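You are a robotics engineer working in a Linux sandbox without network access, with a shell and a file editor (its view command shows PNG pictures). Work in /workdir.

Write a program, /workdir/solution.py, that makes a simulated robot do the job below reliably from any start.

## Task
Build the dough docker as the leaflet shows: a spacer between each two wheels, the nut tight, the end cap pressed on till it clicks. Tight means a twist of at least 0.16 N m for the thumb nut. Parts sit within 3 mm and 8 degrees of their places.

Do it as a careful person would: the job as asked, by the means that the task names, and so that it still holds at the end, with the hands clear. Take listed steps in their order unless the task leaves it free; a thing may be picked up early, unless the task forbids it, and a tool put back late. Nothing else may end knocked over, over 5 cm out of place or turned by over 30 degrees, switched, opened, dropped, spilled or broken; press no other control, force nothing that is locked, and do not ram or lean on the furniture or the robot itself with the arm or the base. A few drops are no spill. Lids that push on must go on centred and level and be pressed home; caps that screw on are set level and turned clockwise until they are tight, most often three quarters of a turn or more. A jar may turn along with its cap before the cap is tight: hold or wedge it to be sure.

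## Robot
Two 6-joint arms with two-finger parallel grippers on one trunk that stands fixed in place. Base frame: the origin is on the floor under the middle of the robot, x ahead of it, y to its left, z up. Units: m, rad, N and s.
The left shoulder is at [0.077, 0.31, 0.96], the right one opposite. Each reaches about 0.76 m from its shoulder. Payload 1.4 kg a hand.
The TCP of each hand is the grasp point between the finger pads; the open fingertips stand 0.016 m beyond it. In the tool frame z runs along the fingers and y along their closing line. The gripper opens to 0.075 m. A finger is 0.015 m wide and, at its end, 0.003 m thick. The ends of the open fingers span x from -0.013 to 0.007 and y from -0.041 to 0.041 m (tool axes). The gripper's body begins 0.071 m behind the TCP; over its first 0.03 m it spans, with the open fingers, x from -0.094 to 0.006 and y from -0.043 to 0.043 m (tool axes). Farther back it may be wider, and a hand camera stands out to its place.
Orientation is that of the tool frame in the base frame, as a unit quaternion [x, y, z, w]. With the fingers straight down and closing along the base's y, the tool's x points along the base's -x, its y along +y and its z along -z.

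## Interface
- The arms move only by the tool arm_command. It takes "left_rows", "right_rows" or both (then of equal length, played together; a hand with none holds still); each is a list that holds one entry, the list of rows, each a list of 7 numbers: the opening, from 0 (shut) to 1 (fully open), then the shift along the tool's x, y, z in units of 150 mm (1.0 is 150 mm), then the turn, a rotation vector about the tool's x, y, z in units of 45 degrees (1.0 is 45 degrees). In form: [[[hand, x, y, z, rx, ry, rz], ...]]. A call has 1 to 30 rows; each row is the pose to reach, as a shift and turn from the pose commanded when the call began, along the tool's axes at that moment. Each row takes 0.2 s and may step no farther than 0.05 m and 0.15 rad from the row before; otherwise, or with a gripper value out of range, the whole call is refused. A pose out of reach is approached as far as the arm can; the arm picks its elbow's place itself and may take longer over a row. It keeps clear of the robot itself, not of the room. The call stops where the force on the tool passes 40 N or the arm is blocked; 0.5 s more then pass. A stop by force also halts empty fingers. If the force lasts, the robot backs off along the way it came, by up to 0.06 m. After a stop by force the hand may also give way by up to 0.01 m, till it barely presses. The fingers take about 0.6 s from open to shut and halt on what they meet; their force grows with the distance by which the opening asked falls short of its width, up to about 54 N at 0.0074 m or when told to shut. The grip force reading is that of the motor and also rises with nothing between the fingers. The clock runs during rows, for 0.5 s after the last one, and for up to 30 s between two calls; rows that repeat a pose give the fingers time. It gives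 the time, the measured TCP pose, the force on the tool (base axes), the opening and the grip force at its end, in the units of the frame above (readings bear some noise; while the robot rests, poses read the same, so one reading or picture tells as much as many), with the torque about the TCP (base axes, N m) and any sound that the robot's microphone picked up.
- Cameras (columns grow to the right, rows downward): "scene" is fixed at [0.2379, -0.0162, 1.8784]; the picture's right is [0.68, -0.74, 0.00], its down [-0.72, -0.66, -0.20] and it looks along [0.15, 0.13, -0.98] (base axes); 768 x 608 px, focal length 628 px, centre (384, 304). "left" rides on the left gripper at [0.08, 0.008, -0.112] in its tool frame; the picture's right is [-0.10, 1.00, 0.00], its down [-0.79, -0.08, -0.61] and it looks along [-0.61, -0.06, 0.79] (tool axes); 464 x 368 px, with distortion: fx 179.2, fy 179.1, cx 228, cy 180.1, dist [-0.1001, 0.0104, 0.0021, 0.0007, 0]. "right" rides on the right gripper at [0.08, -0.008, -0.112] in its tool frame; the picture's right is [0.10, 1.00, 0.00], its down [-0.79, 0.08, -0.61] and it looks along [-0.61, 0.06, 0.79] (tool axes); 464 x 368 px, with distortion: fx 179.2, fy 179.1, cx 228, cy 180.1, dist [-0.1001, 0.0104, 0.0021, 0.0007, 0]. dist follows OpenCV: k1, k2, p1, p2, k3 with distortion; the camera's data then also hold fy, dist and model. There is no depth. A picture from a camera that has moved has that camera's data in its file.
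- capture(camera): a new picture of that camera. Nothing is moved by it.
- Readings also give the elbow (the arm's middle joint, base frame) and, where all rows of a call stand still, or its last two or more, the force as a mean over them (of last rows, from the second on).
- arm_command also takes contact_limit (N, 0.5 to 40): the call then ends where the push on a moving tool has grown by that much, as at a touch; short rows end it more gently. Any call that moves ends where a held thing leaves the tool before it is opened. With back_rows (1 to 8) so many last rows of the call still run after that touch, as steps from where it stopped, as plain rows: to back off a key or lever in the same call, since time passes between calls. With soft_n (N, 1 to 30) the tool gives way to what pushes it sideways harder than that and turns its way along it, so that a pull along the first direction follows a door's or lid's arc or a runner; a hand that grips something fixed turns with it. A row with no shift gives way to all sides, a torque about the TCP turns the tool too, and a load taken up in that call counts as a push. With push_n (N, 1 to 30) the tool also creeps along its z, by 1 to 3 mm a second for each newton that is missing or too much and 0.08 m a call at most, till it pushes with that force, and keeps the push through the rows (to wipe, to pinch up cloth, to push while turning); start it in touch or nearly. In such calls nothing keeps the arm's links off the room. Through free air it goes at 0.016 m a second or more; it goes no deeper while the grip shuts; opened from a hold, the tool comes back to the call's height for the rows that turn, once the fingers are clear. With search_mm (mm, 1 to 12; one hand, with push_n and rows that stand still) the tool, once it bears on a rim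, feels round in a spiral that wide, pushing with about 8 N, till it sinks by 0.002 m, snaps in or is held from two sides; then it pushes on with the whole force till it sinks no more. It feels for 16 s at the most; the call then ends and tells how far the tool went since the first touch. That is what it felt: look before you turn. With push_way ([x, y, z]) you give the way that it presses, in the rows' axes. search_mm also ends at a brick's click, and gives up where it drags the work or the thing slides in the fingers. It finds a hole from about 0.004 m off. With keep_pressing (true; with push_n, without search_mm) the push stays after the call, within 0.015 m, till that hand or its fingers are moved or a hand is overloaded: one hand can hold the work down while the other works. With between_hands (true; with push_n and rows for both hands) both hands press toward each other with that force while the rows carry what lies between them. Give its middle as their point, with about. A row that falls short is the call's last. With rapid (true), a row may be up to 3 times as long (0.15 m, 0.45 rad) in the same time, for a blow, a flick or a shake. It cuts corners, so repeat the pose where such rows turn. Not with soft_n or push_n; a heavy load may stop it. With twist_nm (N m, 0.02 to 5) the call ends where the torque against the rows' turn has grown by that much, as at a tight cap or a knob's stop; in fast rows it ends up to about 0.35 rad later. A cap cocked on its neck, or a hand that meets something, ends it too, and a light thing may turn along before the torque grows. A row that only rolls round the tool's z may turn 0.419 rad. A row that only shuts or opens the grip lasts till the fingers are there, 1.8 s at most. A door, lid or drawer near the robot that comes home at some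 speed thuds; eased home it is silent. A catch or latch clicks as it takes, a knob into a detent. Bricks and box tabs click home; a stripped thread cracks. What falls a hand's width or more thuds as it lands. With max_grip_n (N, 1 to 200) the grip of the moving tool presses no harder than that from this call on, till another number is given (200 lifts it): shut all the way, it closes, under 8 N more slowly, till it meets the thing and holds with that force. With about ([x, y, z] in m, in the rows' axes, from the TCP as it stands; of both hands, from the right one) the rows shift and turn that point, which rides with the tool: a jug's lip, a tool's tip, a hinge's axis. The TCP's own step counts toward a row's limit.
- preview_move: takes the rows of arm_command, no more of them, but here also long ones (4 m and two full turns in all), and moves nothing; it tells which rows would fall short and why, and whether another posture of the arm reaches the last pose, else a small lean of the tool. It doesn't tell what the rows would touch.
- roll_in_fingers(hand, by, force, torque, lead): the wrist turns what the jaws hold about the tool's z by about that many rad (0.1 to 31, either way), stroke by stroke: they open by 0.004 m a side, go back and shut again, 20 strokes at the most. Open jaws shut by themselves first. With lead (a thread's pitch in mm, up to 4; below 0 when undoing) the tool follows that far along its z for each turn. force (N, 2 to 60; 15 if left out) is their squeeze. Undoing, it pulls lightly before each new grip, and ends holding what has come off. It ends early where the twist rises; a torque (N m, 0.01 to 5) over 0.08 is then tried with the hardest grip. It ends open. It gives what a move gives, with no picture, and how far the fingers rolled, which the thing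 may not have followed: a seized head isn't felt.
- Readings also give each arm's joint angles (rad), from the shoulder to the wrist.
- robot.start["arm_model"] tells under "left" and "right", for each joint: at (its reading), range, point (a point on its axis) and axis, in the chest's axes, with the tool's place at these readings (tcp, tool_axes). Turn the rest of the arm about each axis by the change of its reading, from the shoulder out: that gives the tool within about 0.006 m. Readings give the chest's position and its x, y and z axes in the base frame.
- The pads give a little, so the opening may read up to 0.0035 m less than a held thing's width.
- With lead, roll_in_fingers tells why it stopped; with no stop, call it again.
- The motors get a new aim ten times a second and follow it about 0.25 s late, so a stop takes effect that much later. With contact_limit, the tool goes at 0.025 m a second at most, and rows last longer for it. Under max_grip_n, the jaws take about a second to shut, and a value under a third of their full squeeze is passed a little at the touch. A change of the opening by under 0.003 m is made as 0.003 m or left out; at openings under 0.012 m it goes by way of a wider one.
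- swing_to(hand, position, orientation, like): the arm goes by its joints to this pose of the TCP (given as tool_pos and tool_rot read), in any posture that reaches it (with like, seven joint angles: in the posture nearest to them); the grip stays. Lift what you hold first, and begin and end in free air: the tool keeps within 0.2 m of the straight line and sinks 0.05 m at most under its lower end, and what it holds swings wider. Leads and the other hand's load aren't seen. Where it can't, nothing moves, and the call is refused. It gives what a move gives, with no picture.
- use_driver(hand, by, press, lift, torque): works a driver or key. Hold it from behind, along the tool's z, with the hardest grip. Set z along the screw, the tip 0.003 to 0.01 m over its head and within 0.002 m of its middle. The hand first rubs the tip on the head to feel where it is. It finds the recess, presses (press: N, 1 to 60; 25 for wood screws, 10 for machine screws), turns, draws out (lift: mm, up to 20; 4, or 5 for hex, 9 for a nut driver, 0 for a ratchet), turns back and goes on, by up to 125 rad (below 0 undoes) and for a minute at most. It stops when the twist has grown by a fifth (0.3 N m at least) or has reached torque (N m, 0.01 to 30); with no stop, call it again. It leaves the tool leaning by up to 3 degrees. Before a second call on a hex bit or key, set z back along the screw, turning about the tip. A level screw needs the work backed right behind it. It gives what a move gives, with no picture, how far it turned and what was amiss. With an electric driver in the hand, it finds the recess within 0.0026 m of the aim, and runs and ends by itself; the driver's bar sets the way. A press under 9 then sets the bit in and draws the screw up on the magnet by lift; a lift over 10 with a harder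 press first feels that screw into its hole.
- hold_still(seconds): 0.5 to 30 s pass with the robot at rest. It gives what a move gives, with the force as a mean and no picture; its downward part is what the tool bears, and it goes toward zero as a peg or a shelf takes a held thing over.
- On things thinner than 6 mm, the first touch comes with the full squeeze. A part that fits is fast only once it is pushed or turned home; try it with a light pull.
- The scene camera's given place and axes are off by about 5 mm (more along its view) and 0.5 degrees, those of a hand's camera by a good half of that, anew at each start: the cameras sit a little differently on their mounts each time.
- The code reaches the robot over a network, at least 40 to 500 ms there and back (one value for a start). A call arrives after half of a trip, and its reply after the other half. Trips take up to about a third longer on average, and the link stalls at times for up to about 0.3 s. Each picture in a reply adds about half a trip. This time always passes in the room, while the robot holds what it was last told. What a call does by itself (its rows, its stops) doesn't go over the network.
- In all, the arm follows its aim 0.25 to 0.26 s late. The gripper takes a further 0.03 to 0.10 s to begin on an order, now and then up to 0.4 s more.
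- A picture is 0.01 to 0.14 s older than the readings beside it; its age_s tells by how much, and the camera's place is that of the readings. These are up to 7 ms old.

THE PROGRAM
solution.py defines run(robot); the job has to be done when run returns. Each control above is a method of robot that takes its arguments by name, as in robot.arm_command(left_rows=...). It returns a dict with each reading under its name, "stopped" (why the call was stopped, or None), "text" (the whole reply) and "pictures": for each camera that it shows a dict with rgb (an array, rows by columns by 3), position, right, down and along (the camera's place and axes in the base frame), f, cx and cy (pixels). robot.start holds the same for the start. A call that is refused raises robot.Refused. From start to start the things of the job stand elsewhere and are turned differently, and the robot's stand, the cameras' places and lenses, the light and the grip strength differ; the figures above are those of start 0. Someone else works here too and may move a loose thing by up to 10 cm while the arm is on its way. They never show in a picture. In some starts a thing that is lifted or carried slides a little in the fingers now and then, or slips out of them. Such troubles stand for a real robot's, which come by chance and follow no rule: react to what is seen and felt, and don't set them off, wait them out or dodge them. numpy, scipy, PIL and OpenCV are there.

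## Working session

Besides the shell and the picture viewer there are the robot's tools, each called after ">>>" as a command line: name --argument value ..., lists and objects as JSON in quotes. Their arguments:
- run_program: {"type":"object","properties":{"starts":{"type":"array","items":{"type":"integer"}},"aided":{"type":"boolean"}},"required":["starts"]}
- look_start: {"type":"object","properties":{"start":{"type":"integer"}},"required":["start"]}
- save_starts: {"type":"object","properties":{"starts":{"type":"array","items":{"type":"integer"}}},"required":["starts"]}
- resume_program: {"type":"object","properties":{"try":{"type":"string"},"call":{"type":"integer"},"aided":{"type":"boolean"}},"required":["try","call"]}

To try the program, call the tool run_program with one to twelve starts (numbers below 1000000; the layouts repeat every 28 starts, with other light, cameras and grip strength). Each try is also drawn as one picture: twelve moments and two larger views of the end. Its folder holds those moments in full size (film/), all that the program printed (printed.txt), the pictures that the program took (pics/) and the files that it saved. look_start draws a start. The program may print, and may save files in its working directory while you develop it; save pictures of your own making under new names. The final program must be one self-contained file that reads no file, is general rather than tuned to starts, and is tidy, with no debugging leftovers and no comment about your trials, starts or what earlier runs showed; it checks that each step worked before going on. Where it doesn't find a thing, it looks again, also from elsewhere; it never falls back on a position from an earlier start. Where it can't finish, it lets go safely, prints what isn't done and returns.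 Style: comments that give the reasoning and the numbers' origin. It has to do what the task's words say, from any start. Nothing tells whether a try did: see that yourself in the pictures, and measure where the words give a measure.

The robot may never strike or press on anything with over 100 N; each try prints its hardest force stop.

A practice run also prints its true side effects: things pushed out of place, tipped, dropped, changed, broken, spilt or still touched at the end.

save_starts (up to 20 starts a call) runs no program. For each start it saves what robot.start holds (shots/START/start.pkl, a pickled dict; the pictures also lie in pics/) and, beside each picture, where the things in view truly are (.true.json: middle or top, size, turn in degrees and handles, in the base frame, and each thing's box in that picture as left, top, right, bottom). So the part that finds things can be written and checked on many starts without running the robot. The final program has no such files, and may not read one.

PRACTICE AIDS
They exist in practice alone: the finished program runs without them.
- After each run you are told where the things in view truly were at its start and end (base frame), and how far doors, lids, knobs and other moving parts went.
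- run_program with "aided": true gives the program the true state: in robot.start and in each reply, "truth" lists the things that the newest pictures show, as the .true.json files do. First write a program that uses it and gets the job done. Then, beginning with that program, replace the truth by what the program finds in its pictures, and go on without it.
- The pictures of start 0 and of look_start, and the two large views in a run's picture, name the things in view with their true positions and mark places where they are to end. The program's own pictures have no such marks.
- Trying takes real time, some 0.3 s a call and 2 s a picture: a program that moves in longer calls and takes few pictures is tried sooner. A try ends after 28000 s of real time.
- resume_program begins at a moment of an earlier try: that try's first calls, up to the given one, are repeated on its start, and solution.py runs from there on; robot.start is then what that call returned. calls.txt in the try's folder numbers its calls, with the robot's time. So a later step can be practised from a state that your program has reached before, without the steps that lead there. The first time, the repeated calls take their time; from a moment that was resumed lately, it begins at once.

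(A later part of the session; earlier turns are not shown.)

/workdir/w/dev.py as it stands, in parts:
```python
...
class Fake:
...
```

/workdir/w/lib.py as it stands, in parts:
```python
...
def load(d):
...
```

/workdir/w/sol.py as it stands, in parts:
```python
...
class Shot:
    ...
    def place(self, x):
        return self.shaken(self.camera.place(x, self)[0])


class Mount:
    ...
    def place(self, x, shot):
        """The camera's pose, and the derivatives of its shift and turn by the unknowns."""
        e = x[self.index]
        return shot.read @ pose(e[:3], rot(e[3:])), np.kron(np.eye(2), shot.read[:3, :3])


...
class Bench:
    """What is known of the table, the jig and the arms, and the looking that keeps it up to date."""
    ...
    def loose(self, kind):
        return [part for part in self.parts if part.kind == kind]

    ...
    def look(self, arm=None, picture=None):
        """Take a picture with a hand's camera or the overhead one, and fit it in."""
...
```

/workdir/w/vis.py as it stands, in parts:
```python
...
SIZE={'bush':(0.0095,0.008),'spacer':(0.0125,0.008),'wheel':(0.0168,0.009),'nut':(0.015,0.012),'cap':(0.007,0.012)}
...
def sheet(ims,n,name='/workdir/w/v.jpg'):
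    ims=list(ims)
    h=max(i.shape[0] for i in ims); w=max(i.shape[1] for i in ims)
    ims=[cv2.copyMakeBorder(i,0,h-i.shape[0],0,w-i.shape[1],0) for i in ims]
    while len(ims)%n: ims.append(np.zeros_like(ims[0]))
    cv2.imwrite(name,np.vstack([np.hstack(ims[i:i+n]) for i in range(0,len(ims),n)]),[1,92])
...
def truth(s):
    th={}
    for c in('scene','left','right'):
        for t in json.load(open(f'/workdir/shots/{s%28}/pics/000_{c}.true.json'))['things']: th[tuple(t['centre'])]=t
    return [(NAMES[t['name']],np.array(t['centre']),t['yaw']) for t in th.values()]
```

```bash
cd /workdir/w; cat src/f_plan.py; cat dev.py
```

```text
# ---------------------------------------------------------------------------------------------------- planning

BEAM = (0.155, 0.42, 0.92)  # the front, the ends and the top of the beam that bears the arms, in the base frame
CARRY = 0.955  # the TCP's height on the way: a held part then passes the axle's tip by 0.02 m
PITCHES = (10, 20, 25, 30, 35, 40, 44, 47, 50, 52)  # degrees


def hand_spheres(T, width):
    """The hand with its camera as spheres (x, y, z, radius): those of its fingers, of its body and of the rest."""
    finger = [(0.003, 0.015, 0.003), (-0.005, 0.015, 0.003), (0.003, 0.007, 0.004), (-0.013, 0.007, 0.003),
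              (0.003, -0.003, 0.006), (-0.024, -0.003, 0.004), (0, -0.017, 0.009), (-0.02, -0.017, 0.007),
              (-0.04, -0.017, 0.005), *[(x, z, t) for x in (-0.005, -0.025, -0.045, -0.065) for z, t in
                                        ((-0.036, 0.017), (-0.052, 0.026))], (-0.085, -0.052, 0.02)]
    fingers = [(x, sign * (width + t) / 2, z, t / 2) for x, z, t in finger for sign in (-1, 1)]
    body = [(x, y, -0.08, 0.02) for x in (-0.078, -0.055, -0.033, -0.01) for y in (-0.036, -0.012, 0.012, 0.036)]
    wrist = [(-0.044, 0, z, 0.035) for z in (-0.11, -0.135, -0.16)]
    camera = [(x, 0, -0.122, 0.012) for x in (0, 0.02, 0.04, 0.06)] + [(0.085, 0, -0.12, 0.019)]
    return [np.c_[apply(T, s[:, :3]), s[:, 3]] for s in map(np.array, (fingers, body, wrist + camera))]


def box_distance(outside):
    """The signed distance from a box, given how far a point lies outside it along each axis."""
    return np.linalg.norm(np.maximum(outside, 0), axis=-1) + np.minimum(outside.max(-1), 0)


def beam_room(spheres):
    x, y, z, radii = spheres.T
    return (box_distance(np.c_[x, abs(y), z] - BEAM) - radii).min()


def grasp_pose(kind, place, yaw, pitch):
    """The hand round a part that lies on the table at a place. Pitched fingers meet it with a corner of their ends."""
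    R, corner = aim(yaw, pitch), np.array([0.007, 0, 0.014])
    if kind == 'wheel':
        # The corner rests in the notch between two pins, 3.3 mm in radius and 5.3 mm either side of the middle.
        end, back = np.array([np.sin(pitch), -np.cos(pitch)]), np.array([-np.cos(pitch), -np.sin(pitch)])
        ahead, up = (end @ [0.0053, 0.0045] - 0.0033) * end + (back @ [-0.0053, 0.0045] - 0.0033) * back
    else:
        # The part's axis crosses the pads just above the corner, which is rounded and barely clears the table.
        ahead, up = 0.007 * pitch - 0.008, 0.0003 + max(0, 0.002 * np.cos(pitch) - 0.003 * np.sin(pitch))
        up += 0.09 * max(0, pitch - np.radians(50))  # beyond this pitch the camera has to be kept off the table
    return pose(np.r_[place[:2], TABLE] + rot(UP * yaw) @ [ahead, 0, up] - R @ corner, R)


def poke_pose(kind, place, R):
    """The shut hand, turned by R, with the lower corner of its fingertips on the middle of a part's top."""
    corner = np.array([0.004 if R[2, 0] < 0 else -0.006, 0, FINGER_END])
    return pose(np.r_[place[:2], TABLE + SIZE[kind][1]] - R @ corner, R)


def ready_width(kind):
    return 2 * outer_radius(kind) + (0.008 if kind == 'wheel' else 0.011)


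class Planner:
    """Chooses poses and ways that the arms can reach and that keep them clear of everything else."""

    def __init__(self, bench):
        self.bench = bench

    def room(self, spheres, skip=None, axle=True):
        """The least distance of some spheres from the fixtures, the parts, the axle and the arms' bases."""
        bench, (points, radii) = self.bench, (spheres[:, :3], spheres[:, 3])
        if bench.jig is None:
            return (points[:, 2] - radii).min() - TIP
        x, y, z = apply(inv(bench.jig), points).T[..., None]
        x0, x1, y0, y1, top = np.transpose(JIG + ROOM)
        outside = [np.stack([np.maximum(x0 - x, x - x1), np.maximum(y0 - y, y - y1), z - top], -1)]
        posts = [(*p.place[:2], outer_radius(p.kind), TABLE + SIZE[p.kind][1]) for p in bench.parts if p is not skip]
        posts += [(*arm.base, 0.06, 0.98) for arm in bench.arms.values()]
        if axle:
            posts += [(*bench.axle(0)[:2], AXLE_RADIUS + 0.004, TIP),
                      (*bench.axle(0)[:2], PIN_REACH, bench.stack_top())]
        posts = np.array(posts)
        sideways = np.linalg.norm(points[:, None, :2] - posts[:, :2], axis=-1) - posts[:, 2]
        outside.append(np.stack([sideways, np.minimum(sideways, 0), z - posts[:, 3]], -1))
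        return (box_distance(np.concatenate(outside, 1)).min(1) - radii).min()

    def hand_room(self, T, width, **options):
        """The hand's room at a pose. The robot itself halts the gripper's body some 0.03 m short of its beam."""
        fingers, body, rest = hand_spheres(T, width)
        return min(self.room(np.r_[fingers, body, rest], **options), beam_room(rest), beam_room(body) - 0.03)

    def slack(self, arm, T):
        """How far the joints are from their limits at a pose; below 0 if the forearm would meet something."""
        _, q, slack = arm.solve(T)
        if slack > 0:
            p = arm.chain.forward(q)[2]
            links = np.vstack([np.linspace(p[i], p[i + 1], 4) for i in (2, 3, 4)])
            links = np.c_[links, np.full(len(links), 0.04)]
            if min(self.room(links), beam_room(links)) < 0.005:
                return -1.0
        return slack

    def round_axle(self, yaw, pitch, z):
        """The hand round a part on the axle that has its underside at a height."""
        return shifted(grasp_pose('spacer', self.bench.axle(0), yaw, pitch), UP * (z - TABLE))

    def works(self, arm, yaw, pitch, lowest):
        """Whether a hand can come down the axle to a height."""
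        high, low = (self.round_axle(yaw, pitch, z) for z in (TIP + 0.03, lowest))
        return self.hand_room(low, 0.05, axle=False) > 0.004 and all(self.slack(arm, T) > 0.08 for T in (high, low))

    def at_axle(self, arm, pitch, lowest):
        """The heading in which a hand of this pitch best works at the axle, down to a height; or None."""
        yaws = arm.heading(self.bench.axle(0)) + np.radians([0, -15, 15, -30, 30])
        return next((yaw for yaw in yaws if self.works(arm, yaw, pitch, lowest)), None)

    def stroke(self, arms):
        """The widest clockwise swing of a hand round the nut: (arm, pitch, headings in steps of one row)."""
        step, most, best = 0.14, 22, (None, 0, [])  # 22 headings keep a call's turn under half a circle
        for arm in sorted(arms, key=lambda a: np.linalg.norm(self.bench.axle(0)[:2] - a.base)):
            for pitch in np.radians([30, 20, 40]):
                middle = self.at_axle(arm, pitch, SEAT) if len(best[2]) < most else None
                if middle is not None:
                    left, right = (next((n for n in range(13) if not self.works(arm, middle + way * (n + 1), pitch, SEAT)),
                                        13) for way in (step, -step))
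                    yaws = middle + step * np.arange(left, -right - 1, -1)
                    if len(yaws) > len(best[2]):
                        best = arm, pitch, yaws[max(0, len(yaws) - most) // 2:][:most]
        return best

    def snap(self, part, yaw):
        """For a wheel, the nearest heading that puts each finger between two pins."""
        if part.kind != 'wheel':
            return yaw
        step = 2 * np.pi / PINS
        return yaw + (part.yaw + step / 2 - np.pi / 2 - yaw + step / 2) % step - step / 2

    def grasp(self, parts, arms, avoid=(), best=np.inf):
        """The best (part, arm, yaw, pitch, yaw at the axle) to take one of some parts with, or None.

        Fingers that point straight down reach only 0.45 m; 30 degrees of pitch reach 0.62 m, and at 50 degrees, with
        0.70 m, the camera is down at the table. A part stays level only if the pitch stays, so it must suit the axle
        too. The cost grows with odd postures, nearness to other things and nearness to the joints' limits; only one
        that is under best will do.
        """
        options, works = [], {}
        for part in parts:
            for arm in arms:
                far = np.linalg.norm(part.place[:2] - arm.base)
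                swings = range(-108, 109, 36) if part.kind == 'wheel' else range(-108, 109, 12)
                # Upright fingers don't get between a wheel's pins, and the last pitch grips too high for thin parts.
                for pitch in PITCHES[part.kind == 'wheel':None if part.kind in RESTS else -1]:
                    if far > 0.51 + 0.004 * pitch:
                        continue
                    for swing in swings:
                        yaw = self.snap(part, arm.heading(part.place) + np.radians(swing))
                        cost = ((pitch - 34) / 15) ** 2 + ((yaw - arm.heading(part.place)) / 0.8) ** 2 + far
                        cost += 1.5 * (part.sightings < 2)
                        cost += sum(a is arm and np.linalg.norm(p - part.place) < 0.02 and abs(y - yaw) < 0.3
                                    for a, p, y in avoid) * 2
                        options.append((cost, part, arm, yaw, np.radians(pitch)))
        plan = None
        for cost, part, arm, yaw, pitch in sorted(options, key=lambda option: option[0]):
            if cost > best:
                break
            T = grasp_pose(part.kind, part.place, yaw, pitch)
            room = self.hand_room(T, ready_width(part.kind), skip=part)
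            cost += 6 * max(0, 1 - room / 0.007) ** 2
            if room < -0.001 or cost > best:
                continue
            if (arm, pitch) not in works:
                works[arm, pitch] = self.at_axle(arm, pitch, max(self.bench.stack_top(), 0.835))
            if works[arm, pitch] is None:
                continue
            slack = min(self.slack(arm, T), self.slack(arm, shifted(T, UP * 0.03)))
            cost += 3 * max(0, 1 - slack / 0.35) ** 2
            if slack > 0.04 and cost < best:
                best, plan = cost, (part, arm, yaw, pitch, works[arm, pitch])
        return plan

    def ease(self, arm, part, place, R):
        """How free the shut hand is on a part at a place: 1 is ample, 0 is in touch with something or at a limit."""
        T = poke_pose(part.kind, place, R)
        bulk = np.vstack(hand_spheres(T, 0)[1:])
        room = min(self.hand_room(T, 0, skip=part), (bulk[:, 2] - bulk[:, 3]).min() - TABLE + 0.002)
        return min(room / 0.01, self.slack(arm, T) / 0.3, 1) if room > 0 else 0

    def pokes(self, part, arms):
        """The ways to set the shut fingertips on a part, the best first: (arm, the hand's turn).

        Rolled by 60 degrees, the hand clears the table up to a pitch of 66 degrees, which reaches 0.74 m, and it can
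        lean back under the edge of the beam.
        """
        turns = [(swing, pitch, 0) for swing in range(-90, 91, 30) for pitch in (0, 15, 30, 45)]
        turns += [(swing, pitch, roll) for swing in (-30, -15, 0, 15, 30) for pitch in (-30, -20, 58, 62, 66)
                  for roll in (-60, 60)]
        found = []
        for arm in arms:
            for swing, pitch, roll in np.radians(turns):
                R = aim(arm.heading(part.place) + swing, pitch) @ rot(UP * roll)
                ease = self.ease(arm, part, part.place, R)
                if ease > 0.1:
                    found.append((ease - 0.1 * (abs(swing) + abs(pitch - 0.4)), arm, R))
        return [option[1:] for option in sorted(found, key=lambda option: -option[0])]

    def drag(self, part, arms, again):
        """How to draw a part that can't be grasped to where it can: (arm, the hand's turn, the shift), or None.

        When it is planned again, after some drags have failed, it takes another of the ways to poke the part.
        """
        fit, start, radius = self.bench.fit, part.place, outer_radius(part.kind)
        pokes = self.pokes(part, arms)
        if not pokes:
            return None
        pokes = (2 * pokes)[again % len(pokes):][:6]
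        least = min(0.003, self.room(np.c_[[start], radius], skip=part) - 0.0005)
        for cost in (2, 5, 12):  # to an easy grasp, if there can be one
            for shift in np.vstack([ring(length, 12) for length in (0.04, 0.07, 0.1)]):
                x, y, _ = apply(inv(self.bench.jig), start + shift)
                way = np.c_[np.linspace(start, start + shift, 10), np.full(10, radius)]
                if x < NEAR_EDGE + 0.06 or self.room(way, skip=part) < least:
                    continue
                fit.x[part.mark] = start + shift
                plan = self.grasp([part], arms, best=cost + 1.5 * (part.sightings < 2))
                fit.x[part.mark] = start
                for arm, R in pokes if plan else ():
                    if all(self.ease(arm, part, start + share * shift, R) > 0.1 for share in (0.5, 1)):
                        return arm, R, shift
        return None

    def above(self, arm, T):
        """A pose at carrying height from which the hand can come down to T in a straight line."""
        if T[2, 3] > CARRY - 0.025:
            return shifted(T, UP * max(0, CARRY - T[2, 3]))
        heading = arm.heading(T[:3, 3])
        best = None
        for R in [T[:3, :3]] + ([] if arm.held else [aim(heading, 0.4)]):
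            for shift in (0, -0.03, 0.04, -0.06, 0.08, 0.12):
                top = pose(np.r_[T[:2, 3], CARRY] + shift * rot(UP * heading)[:, 0], R)
                way = [between(T, top, share) for share in (0.25, 0.5, 0.75, 1)]
                merit = min(min(self.slack(arm, P) / 0.1, self.hand_room(P, arm.opening, axle=not arm.on_axle) / 0.008)
                            for P in way)
                if merit > 1:
                    return top
                if best is None or merit > best[0]:
                    best = merit, top
        return best[1]

    def route(self, arm, goal):
        """Up, across and down. The way across bends round the arm's base, as the joints like it."""
        first, last = self.above(arm, arm.tool()), self.above(arm, goal)
        swing = arm.heading(last[:3, 3]) - arm.heading(first[:3, 3])
        base = np.r_[arm.base, 0]
        straight = turn(-UP * swing, base) @ last
        n = 1 + int(abs(swing) / 0.2)
        return [turn(UP * swing * i / n, base) @ between(first, straight, i / n) for i in range(n + 1)] + [goal]


import sys; sys.path.insert(0,'/workdir/w')
import pickle, time, json
import sol
from sol import *
from lib import Log, load
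from vis import sheet, truth
np.set_printoptions(precision=2,suppress=True,linewidth=200)
def report(b,start=None):
    x=b.fit.x; sd=np.sqrt(np.diag(b.fit.cov))
    for a in b.arms.values():
        e=x[a.errors.index]
        print(a.side,'off',np.degrees(e[:6]),'sag',np.degrees(e[6:12]),'dir',np.degrees(e[12:18]),'bt',e[18:21]*1000,'br',np.degrees(e[21:24]),'mt',e[24:27]*1000,'mr',np.degrees(e[27:30]))
    print('parts',{k:sum(p.kind==k for p in b.parts) for k in SIZE},'unknowns',len(x))
    if b.jig is not None: print('jig',b.jig[:2,3]*1000,np.degrees(rotvec(b.jig[:3,:3])[2]),[apply(inv(b.jig),x[m])*1000 for m in b.screws.values()])
    if start is not None:
        T=truth(start); d=[min((t[1]-p.place for t in T if t[0]==p.kind),key=np.linalg.norm) for p in b.parts if p.kind!='cap']
        d=np.array(d)*1000; print('truth-est mean',d.mean(0),'sd',d.std(0))
def resid(b,shot):
    if not shot.seen: return '-'
    m,px,W=zip(*shot.seen); uv,_,_=b.fit.predict(shot,m); r=np.linalg.norm(px-uv,axis=1)
    return 'n %d med %.2f max %.2f shake %.1f'%(len(r),np.median(r),r.max(),np.linalg.norm(shot.shake))
class Fake:
    def __init__(s,start): s.start=start
import os
class Rob(Log):
    def __init__(s,robot,n=0): Log.__init__(s,robot); s.n=n
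    def __getattr__(s,n):
        g=Log.__getattr__(s,n)
        def f(**kw):
            s.n+=1; r=g(**kw)
            return r
        return f
def startno(): return int(os.getcwd().split('start')[-1].split('_')[0])
def attach(j,r):
    j.bench.robot=r
    for a in j.bench.arms.values(): a.robot=r
def save(j,tag,extra=None):
    r=j.bench.robot; attach(j,None)
    pickle.dump((j,r.n,extra),open('/workdir/w/ck/%s_%s.pkl'%(os.path.basename(os.getcwd()),tag),'wb'))
    attach(j,r); print('CK',tag,'call',r.n)
def restore(robot,name):
    j,n,extra=pickle.load(open('/workdir/w/ck/%s.pkl'%name,'rb')); attach(j,Rob(robot,n))
    return j,extra
def heading(a,p): d=p[:2]-a.base; return np.arctan2(d[1],d[0])
rad=np.radians
def st(a,lab,T=None):
    print(lab,'w %.1f'%(a.width*1000),'F',a.force,'M',a.torque,'g',a.reply[a.side+'_finger_force'],'' if T is None else (a.tool()-T)[:3,3]*1000,a.reply['stopped'] or '',[l for l in a.reply['text'].split('\n') if not l.startswith(('left','right','chest','t:'))])
def crops(run,idx,box=(150,90,310,220),S=3,n=4):
    L=load('/workdir/runs/'+run); pics=[p for n_,kw,r in L[1:] for p in r['pictures'].values()]
    sheet([cv2.resize(pics[i]['rgb'][box[1]:box[3],box[0]:box[2],::-1],None,fx=S,fy=S,interpolation=cv2.INTER_CUBIC) for i in (idx if idx else range(len(pics)))],n)
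def replay(run,ck):
    """views of a run with their fitted poses: list of (call, View, shot)"""
    j,n,_=pickle.load(open('/workdir/w/ck/%s.pkl'%ck,'rb')); b=j.bench
    out=[]
    for i,(nm,kw,r) in enumerate(load('/workdir/runs/'+run)):
        for c,p in r['pictures'].items():
            if nm=='start' or c=='scene': continue
            T=camera_pose(p); s=[s for s in b.fit.shots if s.posture is not None and np.allclose(s.read,T,atol=1e-7)]
            if s: out.append((i,c,p,s[0]))
    return j,out
class Replay:
    """feeds a run's logged replies back, whatever is asked"""
    def __init__(s,run,after=0):
        s.L=load('/workdir/runs/'+run); s.start=s.L[0][2]; s.i=after; s.n=after; s.Refused=ZeroDivisionError
    def __getattr__(s,name):
        def f(**kw):
            s.i+=1; s.n+=1
            if s.i>=len(s.L): raise EOFError
            n,k,r=s.L[s.i]
            assert n==name,(s.i,n,name)
            return r
        return f
def draw(v,solids,box=(170,110,300,200),S=6,lines=(),label=''):
    im=cv2.resize(v.rgb[box[1]:box[3],box[0]:box[2],::-1],None,fx=S,fy=S,interpolation=cv2.INTER_CUBIC)
    f=lambda P:np.round(((v.px(P)-box[:2]+0.5)*S-0.5)*16).astype('i4')
    for s in solids: cv2.polylines(im,[cv2.convexHull(f(s))],True,(0,255,0),1,cv2.LINE_AA,4)
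    for s in lines: cv2.polylines(im,[f(s)],False,(0,0,255),1,cv2.LINE_AA,4)
    cv2.putText(im,label,(3,14),0,0.5,(0,0,255),1)
    return im
def plot(x,ys,label='',W=300,H=130,ylim=None,grid=()):
    im=np.full((H,W,3),255,'u1'); lo,hi=ylim or (min(map(np.min,ys)),max(map(np.max,ys)))
    fx=lambda v:(np.asarray(v)-x[0])/(x[-1]-x[0])*(W-1)
    for g in grid: cv2.line(im,(int(fx(g)),0),(int(fx(g)),H),(210,210,210))
    for y,c in zip(ys,[(255,0,0),(0,0,255),(0,150,0),(0,0,0)]):
        cv2.polylines(im,[np.c_[fx(x),(H-3)*(hi-y)/(hi-lo+1e-9)].astype('i4')],False,c,1,cv2.LINE_AA)
    cv2.putText(im,label,(3,12),0,0.4,(0,0,0),1); cv2.rectangle(im,(0,0),(W-1,H-1),0); return im
def snap(j,a,name):
    p=j.bench.robot.capture(camera=a.side)['pictures'][a.side]; return p
class DJob(Job):
    """the real job, with checkpoints"""
    def add(s,kind):
        Job.add(s,kind); save(s,'s%d'%len(s.bench.stacked))
    def survey(s):
        Job.survey(s); save(s,"s0"); print("parts",[len(s.bench.loose(k)) for k in SIZE])
    def tighten(s):
        Job.tighten(s); s.tight=True; save(s,'tight')
def carry_on(j,robot,upto=17):
    try:
        if j.bench.jig is None: j.survey()
        while len(j.bench.stacked)<upto:
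            if len(j.bench.stacked)==16 and not getattr(j,'tight',0): j.tighten()
            j.add(ORDER[len(j.bench.stacked)])
        print('BUILT',len(j.bench.stacked))
    except (Unfinished,robot.Refused) as e: print('! NOT FINISHED',repr(e))
    j.clear_away()
def calls(run,items,box=(150,90,310,220),S=3,n=4):
    """crops of the first hand picture at or after each call number"""
    L=load('/workdir/runs/'+run); out=[]
    for c in items:
        while not [k for k in L[c][2]['pictures'] if k!='scene']: c+=1
        p=list(L[c][2]['pictures'].values())[0]['rgb']
        im=cv2.resize(p[box[1]:box[3],box[0]:box[2],::-1],None,fx=S,fy=S,interpolation=cv2.INTER_CUBIC); cv2.putText(im,'%s %d'%(run[4:],c),(3,14),0,0.5,(0,0,255),1); out.append(im)
    return out
def tofile():
    import builtins
    f=open('log.txt','w')
    def lg(*a): builtins.print(*a,file=f,flush=True)
    sol.log=lg; globals()['print']=lg
```

```bash
cd /workdir/w; sed -n 1,270p src/g_job.py
```

```text
# ----------------------------------------------------------------------------------------------------- the job

GRIP = 45  # N: firm enough that a part does not tilt in the fingers when it misses the tip
NUT_GRIP = 30
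HOVER = 0.006  # a held part waits this far over the tip
PECK = 0.009  # and is then sent this far below it, which is as deep as the cap goes by itself
TWIST = 0.25  # N m: the 0.16 asked for and a margin for the joints' friction; the grip slips at about 0.4


class Held:
    """A part in a hand: its pose in the tool frame, the grasp that took it and the opening that it keeps."""

    def __init__(self, kind, pose_in_tool, taken_at, width):
        self.kind, self.pose, self.taken_at, self.width = kind, pose_in_tool, taken_at, width


class Search:
    """The odds of where a held part seats on the axle, from where the pictures put that: ahead and sideways.

    The pictures tell least well how far ahead it is. A bore finds the rounded tip from about 1.3 mm aside or beyond,
    and from twice as far short of it, since a hand slides forwards as it presses.
    """
    GRID = np.mgrid[-20:21, -10:11].reshape(2, -1).T * 0.0003

    def __init__(self, expected, spread):
        self.places = expected + self.GRID
        self.odds = (1 + ((self.GRID / spread) ** 2).sum(-1) / 6) ** -4

    def finds(self, offsets):
        off = (self.places - offsets[..., None, :] - [0.0008, 0]) / [0.002, 0.0013]
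        return 1 / (1 + np.exp((np.linalg.norm(off, axis=-1) - 1) / 0.25))

    def best(self):
        return self.places[(self.finds(self.places) @ self.odds).argmax()]

    def missed(self, offset):
        self.odds = self.odds * (1 - 0.9 * self.finds(offset))


class Job:
    def __init__(self, robot):
        self.bench = Bench(robot)
        self.planner = Planner(self.bench)
        self.arms, self.busy = list(self.bench.arms.values()), None
        self.failed_grasps = []
        self.seats = {arm: [-0.002] for arm in self.arms}  # how far ahead each hand's parts have seated on the axle
        self.held_aside = {arm: [] for arm in self.arms}  # how far off the middle of each hand its parts have shown

    # Getting about, and looking

    def travel(self, arm, *goals):
        """Take a hand to a pose and on through some more, after the other one has made room. Tells if it got there."""
        if self.busy not in (None, arm):
            self.park(self.busy)
        self.busy = arm
        if not arm.in_step and not arm.held:
            arm.move(self.planner.above(arm, arm.tool()))
            arm.resync()
        stopped = arm.move(*self.planner.route(arm, goals[0]), *goals[1:], stride=0.03 if arm.held else 0.04)
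        if stopped:
            log('travel stopped', stopped, arm.reply['text'])
        return not stopped

    def park(self, arm):
        side = np.sign(arm.base[1])
        rest = pose([*(arm.base + [0.25, side * 0.17]), 1.0], aim(side * 0.6, 0.25))
        arm.move(*self.planner.route(arm, rest), stride=0.04)
        self.busy = None

    def peer(self, arm, place, swing, pitch):
        """Take a picture with the hand at a place, as little pitched as it can be there. Gives the view or None."""
        for more in (0, 10, 20):
            T = pose(place, aim(arm.heading(place) + np.radians(swing), np.radians(pitch + more)))
            if self.planner.slack(arm, T) > 0.1 and self.planner.hand_room(T, OPEN) > 0.015:
                self.travel(arm, T)
                return self.bench.look(arm)
        return None

    def short_of(self, arm, place, back, z, out=0.0):
        """A point on an arm's way to a place, or on a way that is swung outwards from that by some degrees."""
        ahead = rot(UP * (arm.heading(place) + np.sign(arm.base[1]) * np.radians(out)))[:, 0]
        return np.r_[arm.base, z] + np.clip(np.linalg.norm(place[:2] - arm.base) - back, 0.3, 0.55) * ahead

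    def survey(self):
        """Find the jig, then look at the table and the axle with each hand from the postures it will work in."""
        bench = self.bench
        bench.look(picture=bench.robot.start['pictures']['scene'])
        for arm in self.arms:
            self.park(arm)
            arm.resync()
        bench.look()
        for arm in self.arms:
            for way in ring(0.3, 12)[[0, 1, -1]]:
                if len(bench.screws) < 2:
                    self.peer(arm, np.r_[arm.base, 1.05] + way, 0, 30)
        if len(bench.screws) < 2:
            raise Unfinished('the jig was not found')
        self.arms = [arm for arm in self.arms if np.linalg.norm(bench.axle(0)[:2] - arm.base) < 0.64]
        for arm in self.arms:
            # Short of the axle (m), over its tip (m), pitch, the hand's swing and the arm's swing outwards (degrees).
            for back, over, pitch, swing, out in ((0.2, 0.09, 15, 0, 0), (0.12, 0.06, 15, 30, 22),
                                                  (0.1, 0.05, 25, -30, 22), (0.02, 0.05, 35, -30, 0),
                                                  (0.02, 0.045, 35, 30, 0), (0.03, 0.045, 25, 0, 0)):
                self.peer(arm, self.short_of(arm, bench.axle(0), back, TIP + over, out), swing, pitch)
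            bench.unsettle()

    def look_round(self, kind, count):
        """Search the table, from overhead and then from close by, till some number of a kind are known to lie on it."""
        bench = self.bench
        if self.busy:
            self.park(self.busy)
        bench.look()
        for spot in apply(bench.jig, [(x, y, 0) for x in (0.1, -0.12) for y in (-0.1, 0.1, -0.25, 0.25)]):
            if len(bench.loose(kind)) < count:
                arm = min(self.arms, key=lambda a: np.linalg.norm(spot[:2] - a.base))
                self.peer(arm, self.short_of(arm, spot, 0.08, CARRY), 0, 15)
        return len(bench.loose(kind)) >= count

    # Taking a part

    def approach(self, arm, part, pose_for):
        """Bring the hand to just over its pose for a part, by sight. Gives the part as it is now, or None if it is gone."""
        bench, over, goal = self.bench, UP * 0.017, pose_for(part)
        arm.lags[0, 1] = 0
        if not self.travel(arm, shifted(goal, 2 * over), shifted(goal, 1.4 * over), shifted(goal, over)):
            return None
        for _ in range(3):
            view = bench.look(arm)
            part = next((p for p in bench.loose(part.kind) if np.linalg.norm(p.place - part.place) < 0.006), None)
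            if part is None:
                log('! gone')
                return None
            if not bench.recognise(view, arm, part) and part.sightings < 2:
                log('! struck off')
                bench.parts.remove(part)
                return None
            log('over', arm.miss() * 1000)
            arm.learn()
            goal = pose_for(part)
            if np.linalg.norm(arm.miss(goal)[:2]) < 0.003:
                break
            arm.move(shifted(goal, 1.6 * over), shifted(goal, over), stride=0.006)
        return part

    def see_held(self, arm, view):
        """Correct the place of a part that has just been gripped, by its picture."""
        held, tool = arm.held, arm.tool()
        self.bench.mask(view, arm, jig=False, held=False)
        T = tool @ held.pose
        uv, score = view.match(held.kind, T)
        if score > 0.78:
            expected, slope = view.lens.slopes(view.T, T[None, :3, 3])
            log('held px', uv - expected[0], 'score %.2f' % score)
            unsure = rot(UP * heading_of(tool)) * [0.001 if held.kind == 'wheel' else 0.0004, 0.001, 0.0003]
            A = slope[0] @ unsure
            held.pose = inv(tool) @ shifted(T, unsure @ A.T @ np.linalg.solve(A @ A.T + 0.3 ** 2 * np.eye(2), uv - expected[0]))
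        if score > 0.9:
            self.held_aside[arm].append(held.pose[1, 3])
        if score <= 0.78: log('held unseen', score)
        # The fingers centre every part alike, so all pictures so far tell more than the last one.
        held.pose[1, 3] = np.median(self.held_aside[arm] or 0)

    def pick(self, part, arm, yaw, pitch):
        """Take a part from the table; tells whether it is in the hand."""
        bench, kind = self.bench, part.kind

        def pose_for(target):
            return grasp_pose(kind, target.place, self.planner.snap(target, yaw), pitch)

        arm.opening = ready_width(kind)
        part = self.approach(arm, part, pose_for)
        # The picture from close by may show that something else has come to lie in the fingers' way.
        if part is None or self.planner.hand_room(pose_for(part), arm.opening, skip=part) < -0.002:
            if part: log('! crowded')
            return False
        if arm.move(pose_for(part), stride=0.004):
            return False
        goal = arm.goal
        log('down', arm.miss() * 1000)
        if kind != 'wheel' and arm.miss()[2] > 0.001:  # a part that is held by the pads' very corner tilts easily
            arm.move(shifted(goal, -UP * min(1.5 * arm.miss()[2], 0.006)), stride=0.002)
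            log('deeper', arm.miss(goal) * 1000)
        arm.grip(0, max_grip_n=GRIP)
        bench.parts.remove(part)
        if abs(arm.width + 0.0015 - 2 * SIZE[kind][0]) > 0.003:
            log('bad width', arm.width)
            if arm.width > 0.005:
                bench.lay(kind, part.place, part.yaw)
            arm.grip(ready_width(kind))
            arm.move(shifted(goal, UP * 0.03), stride=0.01)
            bench.look(arm)
            return False
        arm.held = Held(kind, inv(arm.tool()) @ pose(part.place), goal, arm.width)
        view = bench.look(arm)
        log('grasp off', arm.miss(goal) * 1000, 'width %.1f' % (arm.width * 1000))
        # Flat pads only push a part sideways, but a wheel's pins also draw it towards its seat on the fingers.
        tool, place = arm.tool(), part.place
        if kind == 'wheel':
            place[:2] += 0.5 * (tool - goal)[:2, 3]
        arm.held.pose = inv(tool) @ pose(place, rot(UP * (heading_of(tool) + np.pi / 2 - np.pi / PINS)))
        arm.held.pose[1, 3] = 0
        self.see_held(arm, view)
        log('held', arm.held.pose[:3, 3] * 1000)
        arm.move(shifted(goal, UP * 0.025), stride=0.008)
        return True

    def drag(self, part, arm, R, shift):
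        """Draw a part over the table, with a corner of the shut fingertips pressed lightly into its bore."""
        arm.opening = 0
        part = self.approach(arm, part, lambda target: poke_pose(target.kind, target.place, R))
        if part is None:
            return
        touch = poke_pose(part.kind, part.place, R)
        # 8 mm make about 3 N, under which the soft arm would slide outwards by half as much.
        pressed = shifted(touch, rot(UP * arm.heading(part.place)) @ [-0.004, 0, -0.008])
        arm.move(touch, pressed, stride=0.003)
        log('drag down', arm.miss(touch) * 1000, arm.force)
        arm.move(shifted(pressed, shift), stride=0.004)
        log('drag end', arm.miss(shifted(touch, shift)) * 1000, arm.force)
        arm.move(shifted(touch, shift + UP * 0.035), stride=0.008)
        self.bench.parts.remove(part)
        self.bench.lay(part.kind, part.place + shift, part.yaw)
        self.bench.look(arm)

    def holds(self, arm):
        """Whether the part is still between the fingers."""
        if arm.held and arm.width < arm.held.width - 0.003:
            log('lost', arm.width, arm.reply['text'])
            arm.held = None
        return arm.held is not None

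    def put_back(self, arm):
        """Set the held part down where it was taken from."""
        held, goal = arm.held, arm.held.taken_at
        self.travel(arm, shifted(goal, UP * 0.025))
        arm.move(goal, stride=0.004)
        T = arm.tool() @ held.pose
        arm.grip(ready_width(held.kind))
        arm.held = None
        self.bench.lay(held.kind, T[:3, 3], rotvec(T[:3, :3])[2])
        self.failed_grasps.append((arm, T[:3, 3], heading_of(goal)))
        arm.move(shifted(goal, UP * 0.03), stride=0.01)
        self.bench.look(arm)

    def take(self, kind):
        """Get a part of some kind into a hand. Gives the arm and its heading at the axle."""
        bench, searched, drags = self.bench, False, 0
        for _ in range(20):
            # A part that has failed three times where it lies is moved before it is tried again.
            parts = [part for part in bench.loose(kind)
                     if sum(np.linalg.norm(place - part.place) < 0.02 for _, place, _ in self.failed_grasps) < 3]
            plan = self.planner.grasp(parts, self.arms, self.failed_grasps)
            if plan:
                part, arm, yaw, pitch, yaw_at_axle = plan
                log('---', kind, arm.side, part.place, np.degrees([yaw, pitch, yaw_at_axle]), 't', arm.reply['t'])
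                if self.pick(part, arm, yaw, pitch):
                    return arm, yaw_at_axle
                self.failed_grasps.append((arm, part.place, yaw))
            elif not searched:
                log('! no plan', kind, [p.place for p in self.bench.loose(kind)])
                searched = self.look_round(kind, ORDER[len(bench.stacked):].count(kind)) or bool(bench.loose(kind))
            else:
                for part in bench.loose(kind):
                    plan = self.planner.drag(part, self.arms, drags)
                    if plan:
                        log('drag', kind, part.place, plan[0].side, np.degrees(rotvec(plan[1])), plan[2])
                        self.drag(part, *plan)
                        break
                searched, drags = False, drags + 1
        raise Unfinished(f'no {kind} could be picked up')
```

```bash
cd /workdir/w; sed -n 271,520p src/g_job.py
```

```text
    # Threading it on

    def over_axle(self, arm, yaw, z, offset=(0, 0)):
        """The hand's pose that has the held part level and centred on the axle, with its underside at a height."""
        held = arm.held.pose
        R = held[:3, :3].T
        R = rot(UP * (yaw - heading_of(R))) @ R
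        middle = self.bench.axle(z + SIZE[arm.held.kind][1] / 2) + rot(UP * yaw) @ [*offset, 0]
        return pose(middle - R @ held[:3, 3], R)

    def hover(self, arm, yaw, offset, arrived):
        """Bring the held part to rest just over the tip. Gives how far off it is still, or None if it is lost."""
        for _ in range(3):
            if not arrived:
                arm.move(*arm.run_in(self.over_axle(arm, yaw, TIP + HOVER, offset)), stride=0.01)
            if not self.holds(arm):
                return None
            self.bench.look(arm)
            arm.learn(sideways=0.7)
            miss = arm.miss(self.over_axle(arm, yaw, TIP + HOVER, offset), yaw)
            log('hover', arm.miss() * 1000, 'off', miss * 1000, 'axle', self.bench.axle(0)[:2] * 1000)
            if abs(miss[0]) < 0.0018 and abs(miss[1]) < 0.0008 and miss[2] > 0.002 - HOVER:
                break
            arrived = False
        return miss[:2]

    def thread_on(self, arm, yaw, doubt):
        """Set the held part down on the tip until it sinks on. Gives the offset where it did, or None.

        The arm is so soft that a part which misses presses with under 5 N and shows as a hand that stays high.
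        """
        expected = np.array([np.median(self.seats[arm][-5:]), 0.0006])  # 0.6 mm of the run-in wear off on the way down
        search, arrived = Search(expected, doubt * np.array([0.0012, 0.0007])), False
        for _ in range(2):
            if not arrived and self.holds(arm):
                arrived = self.travel(arm, *arm.run_in(self.over_axle(arm, yaw, TIP + HOVER, search.best())))
        for _ in range(10 if arrived else 0):
            offset = search.best()
            miss = self.hover(arm, yaw, offset, arrived)
            if miss is None:
                break
            arm.clicked = False
            arm.move(self.over_axle(arm, yaw, TIP - PECK, offset), stride=0.003)
            log('peck', offset * 1000, arm.miss(yaw=yaw) * 1000)
            self.bench.unsettle()
            arm.on_axle, arrived = arm.miss()[2] < PECK - 0.004 and self.holds(arm), False
            if arm.on_axle:
                # The axle draws the hand along to the seat; sideways the loose frame gives way instead.
                self.seats[arm].append(offset[0] + arm.miss(yaw=yaw)[0])
                return np.array([self.seats[arm][-1], (offset[1] + expected[1]) / 2])
            search.missed(offset + 0.7 * miss)
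            arm.move(shifted(arm.goal, UP * (PECK + HOVER + 0.004)), stride=0.01)
            if not self.holds(arm):
                break
        return None

    def slide_down(self, arm, yaw, offset):
        """Lower a part that is on the axle as far as the hand can."""
        bench, kind = self.bench, arm.held.kind
        # The tip may come up between the fingers as far as their roots; the part slides down the rest by itself.
        low = max(RESTS.get(kind, bench.stack_top() + 0.003), TIP - 0.054 / -arm.goal[2, 2] - SIZE[kind][1] / 2)
        # The shaft is a little thicker than the thread. A part that is held off centre catches on that step, though
        # it slips over it once it is free. Where it would then slide a long way, it is first tried a little aside.
        step = max(low, THREAD - 0.007)
        asides = [(0, 0), (-0.001, 0), (0.001, 0), (0, 0.001), (0, -0.001)]
        for i, aside in enumerate(asides if THREAD - bench.stack_top() > 0.11 else asides[:1]):
            lift = [self.over_axle(arm, yaw, THREAD + 0.007, offset + aside)] if i else []
            arm.move(*lift, self.over_axle(arm, yaw, step, offset + aside), stride=0.005)
            log('step', arm.miss() * 1000)
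            if not self.holds(arm):
                break
            if arm.miss()[2] < 0.0045:
                if low < step:
                    arm.move(self.over_axle(arm, yaw, low, offset + aside), stride=0.008)
                    log('low', arm.miss() * 1000)
                break

    def let_go(self, arm, kind):
        """Open the hand at the axle and raise it over the tip."""
        arm.grip(2 * SIZE[kind][0] + 0.012)
        if arm.sounds: log('! let go', arm.sounds)
        arm.held = None
        arm.move(shifted(arm.goal, UP * (TIP + 0.035 - arm.goal[2, 3])), stride=0.02)
        arm.on_axle = False

    def sweep(self, arm):
        """Stroke down the axle with a finger on each side of it, to free a part that hangs on the way."""
        pitch, low = np.radians(35), max(self.bench.stack_top() + 0.004, TIP - 0.05)
        yaw = self.planner.at_axle(arm, pitch, low)
        if yaw is not None:
            arm.opening = 0.014
            self.travel(arm, *arm.run_in(self.planner.round_axle(yaw, pitch, TIP + HOVER)))
            arm.move(self.planner.round_axle(yaw, pitch, low), stride=0.005)
            self.let_go(arm, 'bush')

    def has_arrived(self, arm):
        """Whether the part that was let go is in its place. It has been felt on the axle, so no picture need tell."""
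        bench, kind = self.bench, self.bench.stacked[-1]
        verdicts = [bench.top_is_there(bench.look(arm), arm)]
        for swing in (0, 30, -30):
            if verdicts[-1]:
                return True
            log('! verdicts', verdicts)
            if verdicts == [False, False] or verdicts == [None, False, False]:
                if self.look_round(kind, ORDER[len(bench.stacked):].count(kind) + 1):
                    return False
                self.sweep(arm)
            view = self.peer(arm, self.short_of(arm, bench.axle(0), 0.03, TIP + 0.025), swing, 15)
            verdicts.append(None if view is None else bench.top_is_there(view, arm))
        if verdicts[-2:] == [False, False]:
            raise Unfinished(f'a {kind} is neither on the stack nor on the table')
        return True

    def press_home(self, arm):
        """Push the cap on till it clicks; tells whether it did.

        The arm gives about 5 mm to a newton, and would slide forwards and tilt as it is sent down. That would tip the
        loose frame, so each step also takes out what the hand has strayed by.
        """
        start, relaxed = arm.tool(), shifted(arm.commanded, UP * 0.004)
        for _ in range(20):
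            shift, tilt = (arm.tool() - start)[:3, 3], rotvec(arm.tool()[:3, :3] @ start[:3, :3].T)
            if arm.clicked or arm.force[2] > 25 or np.linalg.norm(shift[:2]) > 0.005 or shift[2] < -0.009:
                break
            command = pose(arm.commanded[:3, 3] - [*shift[:2], 0.005], rot(-tilt) @ arm.commanded[:3, :3])
            stopped = arm.play(steps(arm.commanded, command, 0.003))
            log('press', shift * 1000, arm.force, arm.sounds)
            if stopped:
                break
        arm.play(steps(arm.commanded, relaxed, 0.015))
        return arm.clicked

    def add(self, kind):
        """Put the next part on the stack."""
        bench = self.bench
        for attempt in range(6):
            arm, yaw = self.take(kind)
            offset = self.thread_on(arm, yaw, 1 + 0.4 * attempt)
            if offset is not None and kind == 'cap' and not self.press_home(arm):
                arm.move(shifted(arm.goal, UP * 0.03), stride=0.005)
                arm.on_axle, offset = False, None
            if offset is None:
                if self.holds(arm):
                    self.put_back(arm)
                else:
                    self.look_round(kind, ORDER[len(bench.stacked):].count(kind))
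                continue
            if kind != 'cap':
                self.slide_down(arm, yaw, offset)
            self.let_go(arm, kind)
            bench.stack(kind)
            if self.has_arrived(arm):
                return
            bench.unstack()
        raise Unfinished(f'a {kind} would not go on the axle')

    # Tightening the nut

    def tighten(self):
        """Turn the nut down its thread, stroke by stroke, until it has stopped two strokes running."""
        bench, (radius, height) = self.bench, SIZE['nut']
        arm, pitch, yaws = self.planner.stroke(self.arms)
        if len(yaws) < 5:
            raise Unfinished('no hand can swing round the nut')
        log('stroke', arm.side, np.degrees(pitch), len(yaws), 't', arm.reply['t'])

        def around(yaw, over=0.001):
            return self.planner.round_axle(yaw, pitch, bench.stack_top() - height + over)

        def look_from(yaw):
            arm.opening = ready_width('nut')
            self.travel(arm, *arm.run_in(around(yaw, 0.025)))
            return bench.look(arm)

        stops = 0
        for _ in range(int(10 * 2 * np.pi / (yaws[0] - yaws[-1]))):  # the thread has six turns to go
            if arm.on_axle:
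                arm.play([arm.command(around(yaw)) for yaw in yaws[-2::-1]])
                arm.goal = around(yaws[0])
            else:
                look_from(yaws[0])
                arm.learn()
                arm.move(around(yaws[0]), stride=0.005)
            arm.on_axle, start = True, arm.miss()
            log('back', start * 1000)
            if np.abs(start).max() > 0.0025:
                arm.learn(sideways=0.7)
            arm.grip(0, max_grip_n=NUT_GRIP)
            gripped = abs(arm.width + 0.0015 - 2 * radius) < 0.0025
            stopped = gripped and arm.play([arm.command(around(yaw)) for yaw in yaws[1:]], twist_nm=TWIST)
            turned = (yaws[0] - arm.yaw() + 1) % (2 * np.pi) - 1
            log('turn %.0f' % np.degrees(turned), 'w %.1f' % (arm.width * 1000), arm.miss(around(arm.yaw())) * 1000, arm.torque, stopped, arm.sounds)
            bench.tops[-1] = max(SEAT + height, bench.stack_top() - LEAD * turned / (2 * np.pi))
            if gripped and not stopped:
                stops = 0
                arm.grip(ready_width('nut'))
                continue
            # A tight nut stops the next stroke within a few degrees; a chance rise of the joints' friction does not.
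            if stopped and 'torque' in stopped:
                stops = stops + 1 if turned < 0.6 else 1
            arm.goal = arm.tool()
            self.let_go(arm, 'nut')
            bench.unsettle()
            if stops == 2:
                break
        else:
            raise Unfinished('the nut did not become tight')
        bench.tops[-1] = SEAT + height
        seen = [bench.top_is_there(look_from(yaw), arm) for yaw in (yaws[len(yaws) // 6], yaws[len(yaws) * 2 // 3])]
        log('seen', seen)
        if seen == [False, False]:
            raise Unfinished('the nut binds before it is down on the stack')

    # The whole of it

    def build(self):
        self.survey()
        for kind in ORDER:
            self.add(kind)
            if kind == 'nut':
                self.tighten()

    def clear_away(self):
        """Let go of what is still held, where it can't fall, and take the hands out of the way."""
        arm = self.busy
        if arm:
            if self.holds(arm) and not arm.on_axle:
                self.put_back(arm)
            elif arm.on_axle:
                arm.goal = arm.tool()
                self.let_go(arm, arm.held.kind if arm.held else 'nut')
            self.park(arm)


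def run(robot):
    job = Job(robot)
    try:
        job.build()
        print('The dough docker is built.')
    except (Unfinished, robot.Refused) as trouble:
        print(f'Not finished: {trouble}. Not yet on the axle:', ', '.join(ORDER[len(job.bench.stacked):]) or 'nothing')
    job.clear_away()


def log(*a):
    print(*a)
```

```bash
cd /workdir/w; cat vis.py | head -40; cat > t55.py <<'E'
from dev import *
sol.log=lambda *a:None
for n in range(900,940):
    start=pickle.load(open('/workdir/shots/%d/start.pkl'%n,'rb'))
    b=Bench(Fake(start)); b.look(picture=start['pictures']['scene'])
    T=truth(n)
    cnt=[len(b.loose(k)) for k in SIZE]; tc=[sum(t[0]==k for t in T) for k in SIZE]
    false=[(p.kind,np.round(p.place[:2],3)) for p in b.parts if p.kind!='cap' and min([np.linalg.norm((t[1]-p.place)[:2]) for t in T if t[0]==p.kind] or [1])>0.03]
    print(n,n%28,'jig' if b.jig is not None else 'NOJIG',len(b.screws),cnt,tc,false)
E
python3 t55.py
```

```text
from lib import *
TABLE=0.740
UP=np.array([0,0,1.])
SIZE={'bush':(0.0095,0.008),'spacer':(0.0125,0.008),'wheel':(0.0168,0.009),'nut':(0.015,0.012),'cap':(0.007,0.012)}
BORE=0.0046
PIN_REACH=0.029
def ramp(x,a,b): return np.clip((x-a)/(b-a),0,1)
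def ring(r,n=24):
    a=np.arange(n)*2*np.pi/n
    return np.c_[r*np.cos(a),r*np.sin(a),np.zeros(n)]
class View:
    def __init__(s,pic):
        s.rgb=pic['rgb']; s.h,s.w=s.rgb.shape[:2]
        s.K=np.array([[pic['f'],0,pic['cx']],[0,pic.get('fy',pic['f']),pic['cy']],[0,0,1.]])
        s.dist=np.array(pic.get('dist',np.zeros(5)),float)
        s.C=np.array(pic['position'],float); s.R=Ro.from_matrix(np.c_[pic['right'],pic['down'],pic['along']]).as_matrix()
        s.C0,s.R0=s.C,s.R
        f=np.log(cv2.GaussianBlur(s.rgb.astype('f4'),(0,0),0.6)+8)
        u=f[...,2]-f[...,1]; v=f[...,0]-f[...,1]; l=f[...,1]
        wood=(u<-0.07)&(u>-0.4)&(v>-0.12)&(v<0.16)&(l>4.6)
        yy,xx=np.mgrid[0:s.h:4,0:s.w:4]
        P=s.hit(np.c_[xx.ravel(),yy.ravel()],TABLE)
        near=(np.hypot(P[:,0]-0.48,P[:,1]-0.1)<0.38).reshape(xx.shape)&wood[::4,::4]
        us,vs=u[::4,::4][near],v[::4,::4][near]
        if len(us)<20: u0,v0=-0.19,0.02
        else:
            u0=np.percentile(us,30)
            for _ in range(4):
                m=abs(us-u0)<0.05; u0,v0=np.median(us[m]),np.median(vs[m])
        s.u0,s.v0=u0,v0
        du,dv=u-u0,v-v0
        wood=((abs(du)<0.07)&(abs(dv)<0.06)).astype('f4')
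        l0=np.median(l[wood>0]) if wood.any() else l.mean()
        wood*=l>l0-0.8
        sm=lambda a:cv2.blur(cv2.blur(a,(31,31)),(31,31))
        dl=l-(sm(l*wood)+0.02*l0)/(sm(wood)+0.02)
        s.du,s.dv,s.dl,s.wood=du,dv,dl,wood
        grey=ramp(abs(dv+0.06),0.2,0.13)
        s.alpha={'spacer':ramp(du,0.05,0.65)*ramp(dv,-0.08,-0.16),
                 'bush':ramp(-du,0.04,0.42)*ramp(dv+0.35*du,0.16,0.08),
900 4 jig 3 [2, 7, 6, 1, 1] [2, 7, 6, 1, 0] []
901 5 jig 1 [1, 5, 4, 1, 1] [2, 7, 6, 1, 0] []
902 6 jig 3 [2, 7, 4, 1, 1] [2, 7, 6, 1, 0] []
903 7 jig 3 [2, 7, 6, 1, 1] [2, 7, 6, 1, 0] []
904 8 jig 3 [2, 7, 6, 1, 1] [2, 7, 6, 1, 0] []
905 9 jig 3 [2, 3, 6, 1, 1] [2, 7, 6, 1, 0] []
906 10 jig 1 [1, 3, 6, 1, 1] [2, 7, 6, 1, 0] []
907 11 jig 3 [2, 7, 6, 1, 1] [2, 7, 6, 1, 0] []
908 12 jig 2 [0, 5, 6, 1, 1] [2, 7, 6, 1, 0] []
909 13 jig 3 [2, 7, 6, 0, 0] [2, 7, 6, 1, 0] []
910 14 NOJIG 0 [1, 3, 6, 1, 1] [2, 7, 6, 1, 0] []
911 15 jig 3 [2, 7, 6, 1, 1] [2, 7, 6, 1, 0] []
912 16 jig 2 [1, 6, 4, 1, 1] [2, 7, 6, 1, 0] []
913 17 jig 3 [2, 7, 6, 1, 1] [2, 7, 6, 1, 0] []
914 18 jig 3 [2, 6, 5, 1, 1] [2, 7, 6, 1, 0] []
915 19 jig 3 [2, 5, 6, 1, 1] [2, 7, 6, 1, 0] [('wheel', array([ 0.86, -0.22]))]
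916 20 jig 1 [0, 6, 4, 1, 1] [2, 7, 6, 1, 0] []
917 21 jig 3 [2, 7, 6, 1, 1] [2, 7, 6, 1, 0] []
918 22 jig 3 [2, 7, 5, 1, 1] [2, 7, 6, 1, 0] []
919 23 jig 3 [1, 7, 6, 1, 1] [2, 7, 6, 1, 0] []
920 24 jig 3 [2, 7, 5, 0, 0] [2, 7, 6, 1, 0] []
921 25 jig 3 [2, 7, 6, 1, 1] [2, 7, 6, 1, 0] []
922 26 jig 3 [2, 5, 6, 1, 1] [2, 7, 6, 1, 0] []
923 27 jig 3 [2, 7, 6, 1, 1] [2, 7, 6, 1, 0] []
924 0 jig 3 [2, 7, 5, 1, 1] [2, 7, 6, 1, 0] []
925 1 jig 3 [2, 5, 5, 1, 1] [2, 7, 6, 1, 0] []
926 2 jig 3 [2, 7, 5, 0, 0] [2, 7, 6, 1, 0] []
927 3 jig 3 [2, 6, 6, 1, 1] [2, 7, 6, 1, 0] []
928 4 jig 3 [2, 7, 6, 1, 1] [2, 7, 6, 1, 0] []
929 5 jig 2 [1, 5, 5, 1, 1] [2, 7, 6, 1, 0] []
930 6 jig 3 [2, 7, 5, 1, 1] [2, 7, 6, 1, 0] [('bush', array([ 0.74, -0.02]))]
931 7 jig 3 [1, 7, 5, 0, 1] [2, 7, 6, 1, 0] []
932 8 jig 3 [2, 5, 6, 1, 1] [2, 7, 6, 1, 0] []
933 9 jig 3 [2, 5, 6, 1, 1] [2, 7, 6, 1, 0] []
934 10 jig 3 [2, 5, 6, 1, 1] [2, 7, 6, 1, 0] []
935 11 NOJIG 0 [0, 3, 5, 1, 1] [2, 7, 6, 1, 0] []
936 12 jig 3 [2, 6, 6, 1, 1] [2, 7, 6, 1, 0] []
937 13 jig 3 [1, 7, 5, 0, 0] [2, 7, 6, 1, 0] []
938 14 NOJIG 0 [1, 4, 6, 1, 1] [2, 7, 6, 1, 0] []
939 15 jig 3 [2, 7, 6, 1, 1] [2, 7, 6, 1, 0] []
```

```bash
cd /workdir/w; cat > t56.py <<'E'
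from dev import *
ims=[]
for n in (910,935,938,909,920,915):
    start=pickle.load(open('/workdir/shots/%d/start.pkl'%n,'rb'))
    im=start['pictures']['scene']['rgb'][...,::-1].copy()
    im=im[60:440,130:640].copy(); cv2.putText(im,str(n),(3,16),0,0.6,(0,0,255),2)
    ims.append(im)
sheet(ims,3)
E
python3 t56.py
```

```text
(no output)
```

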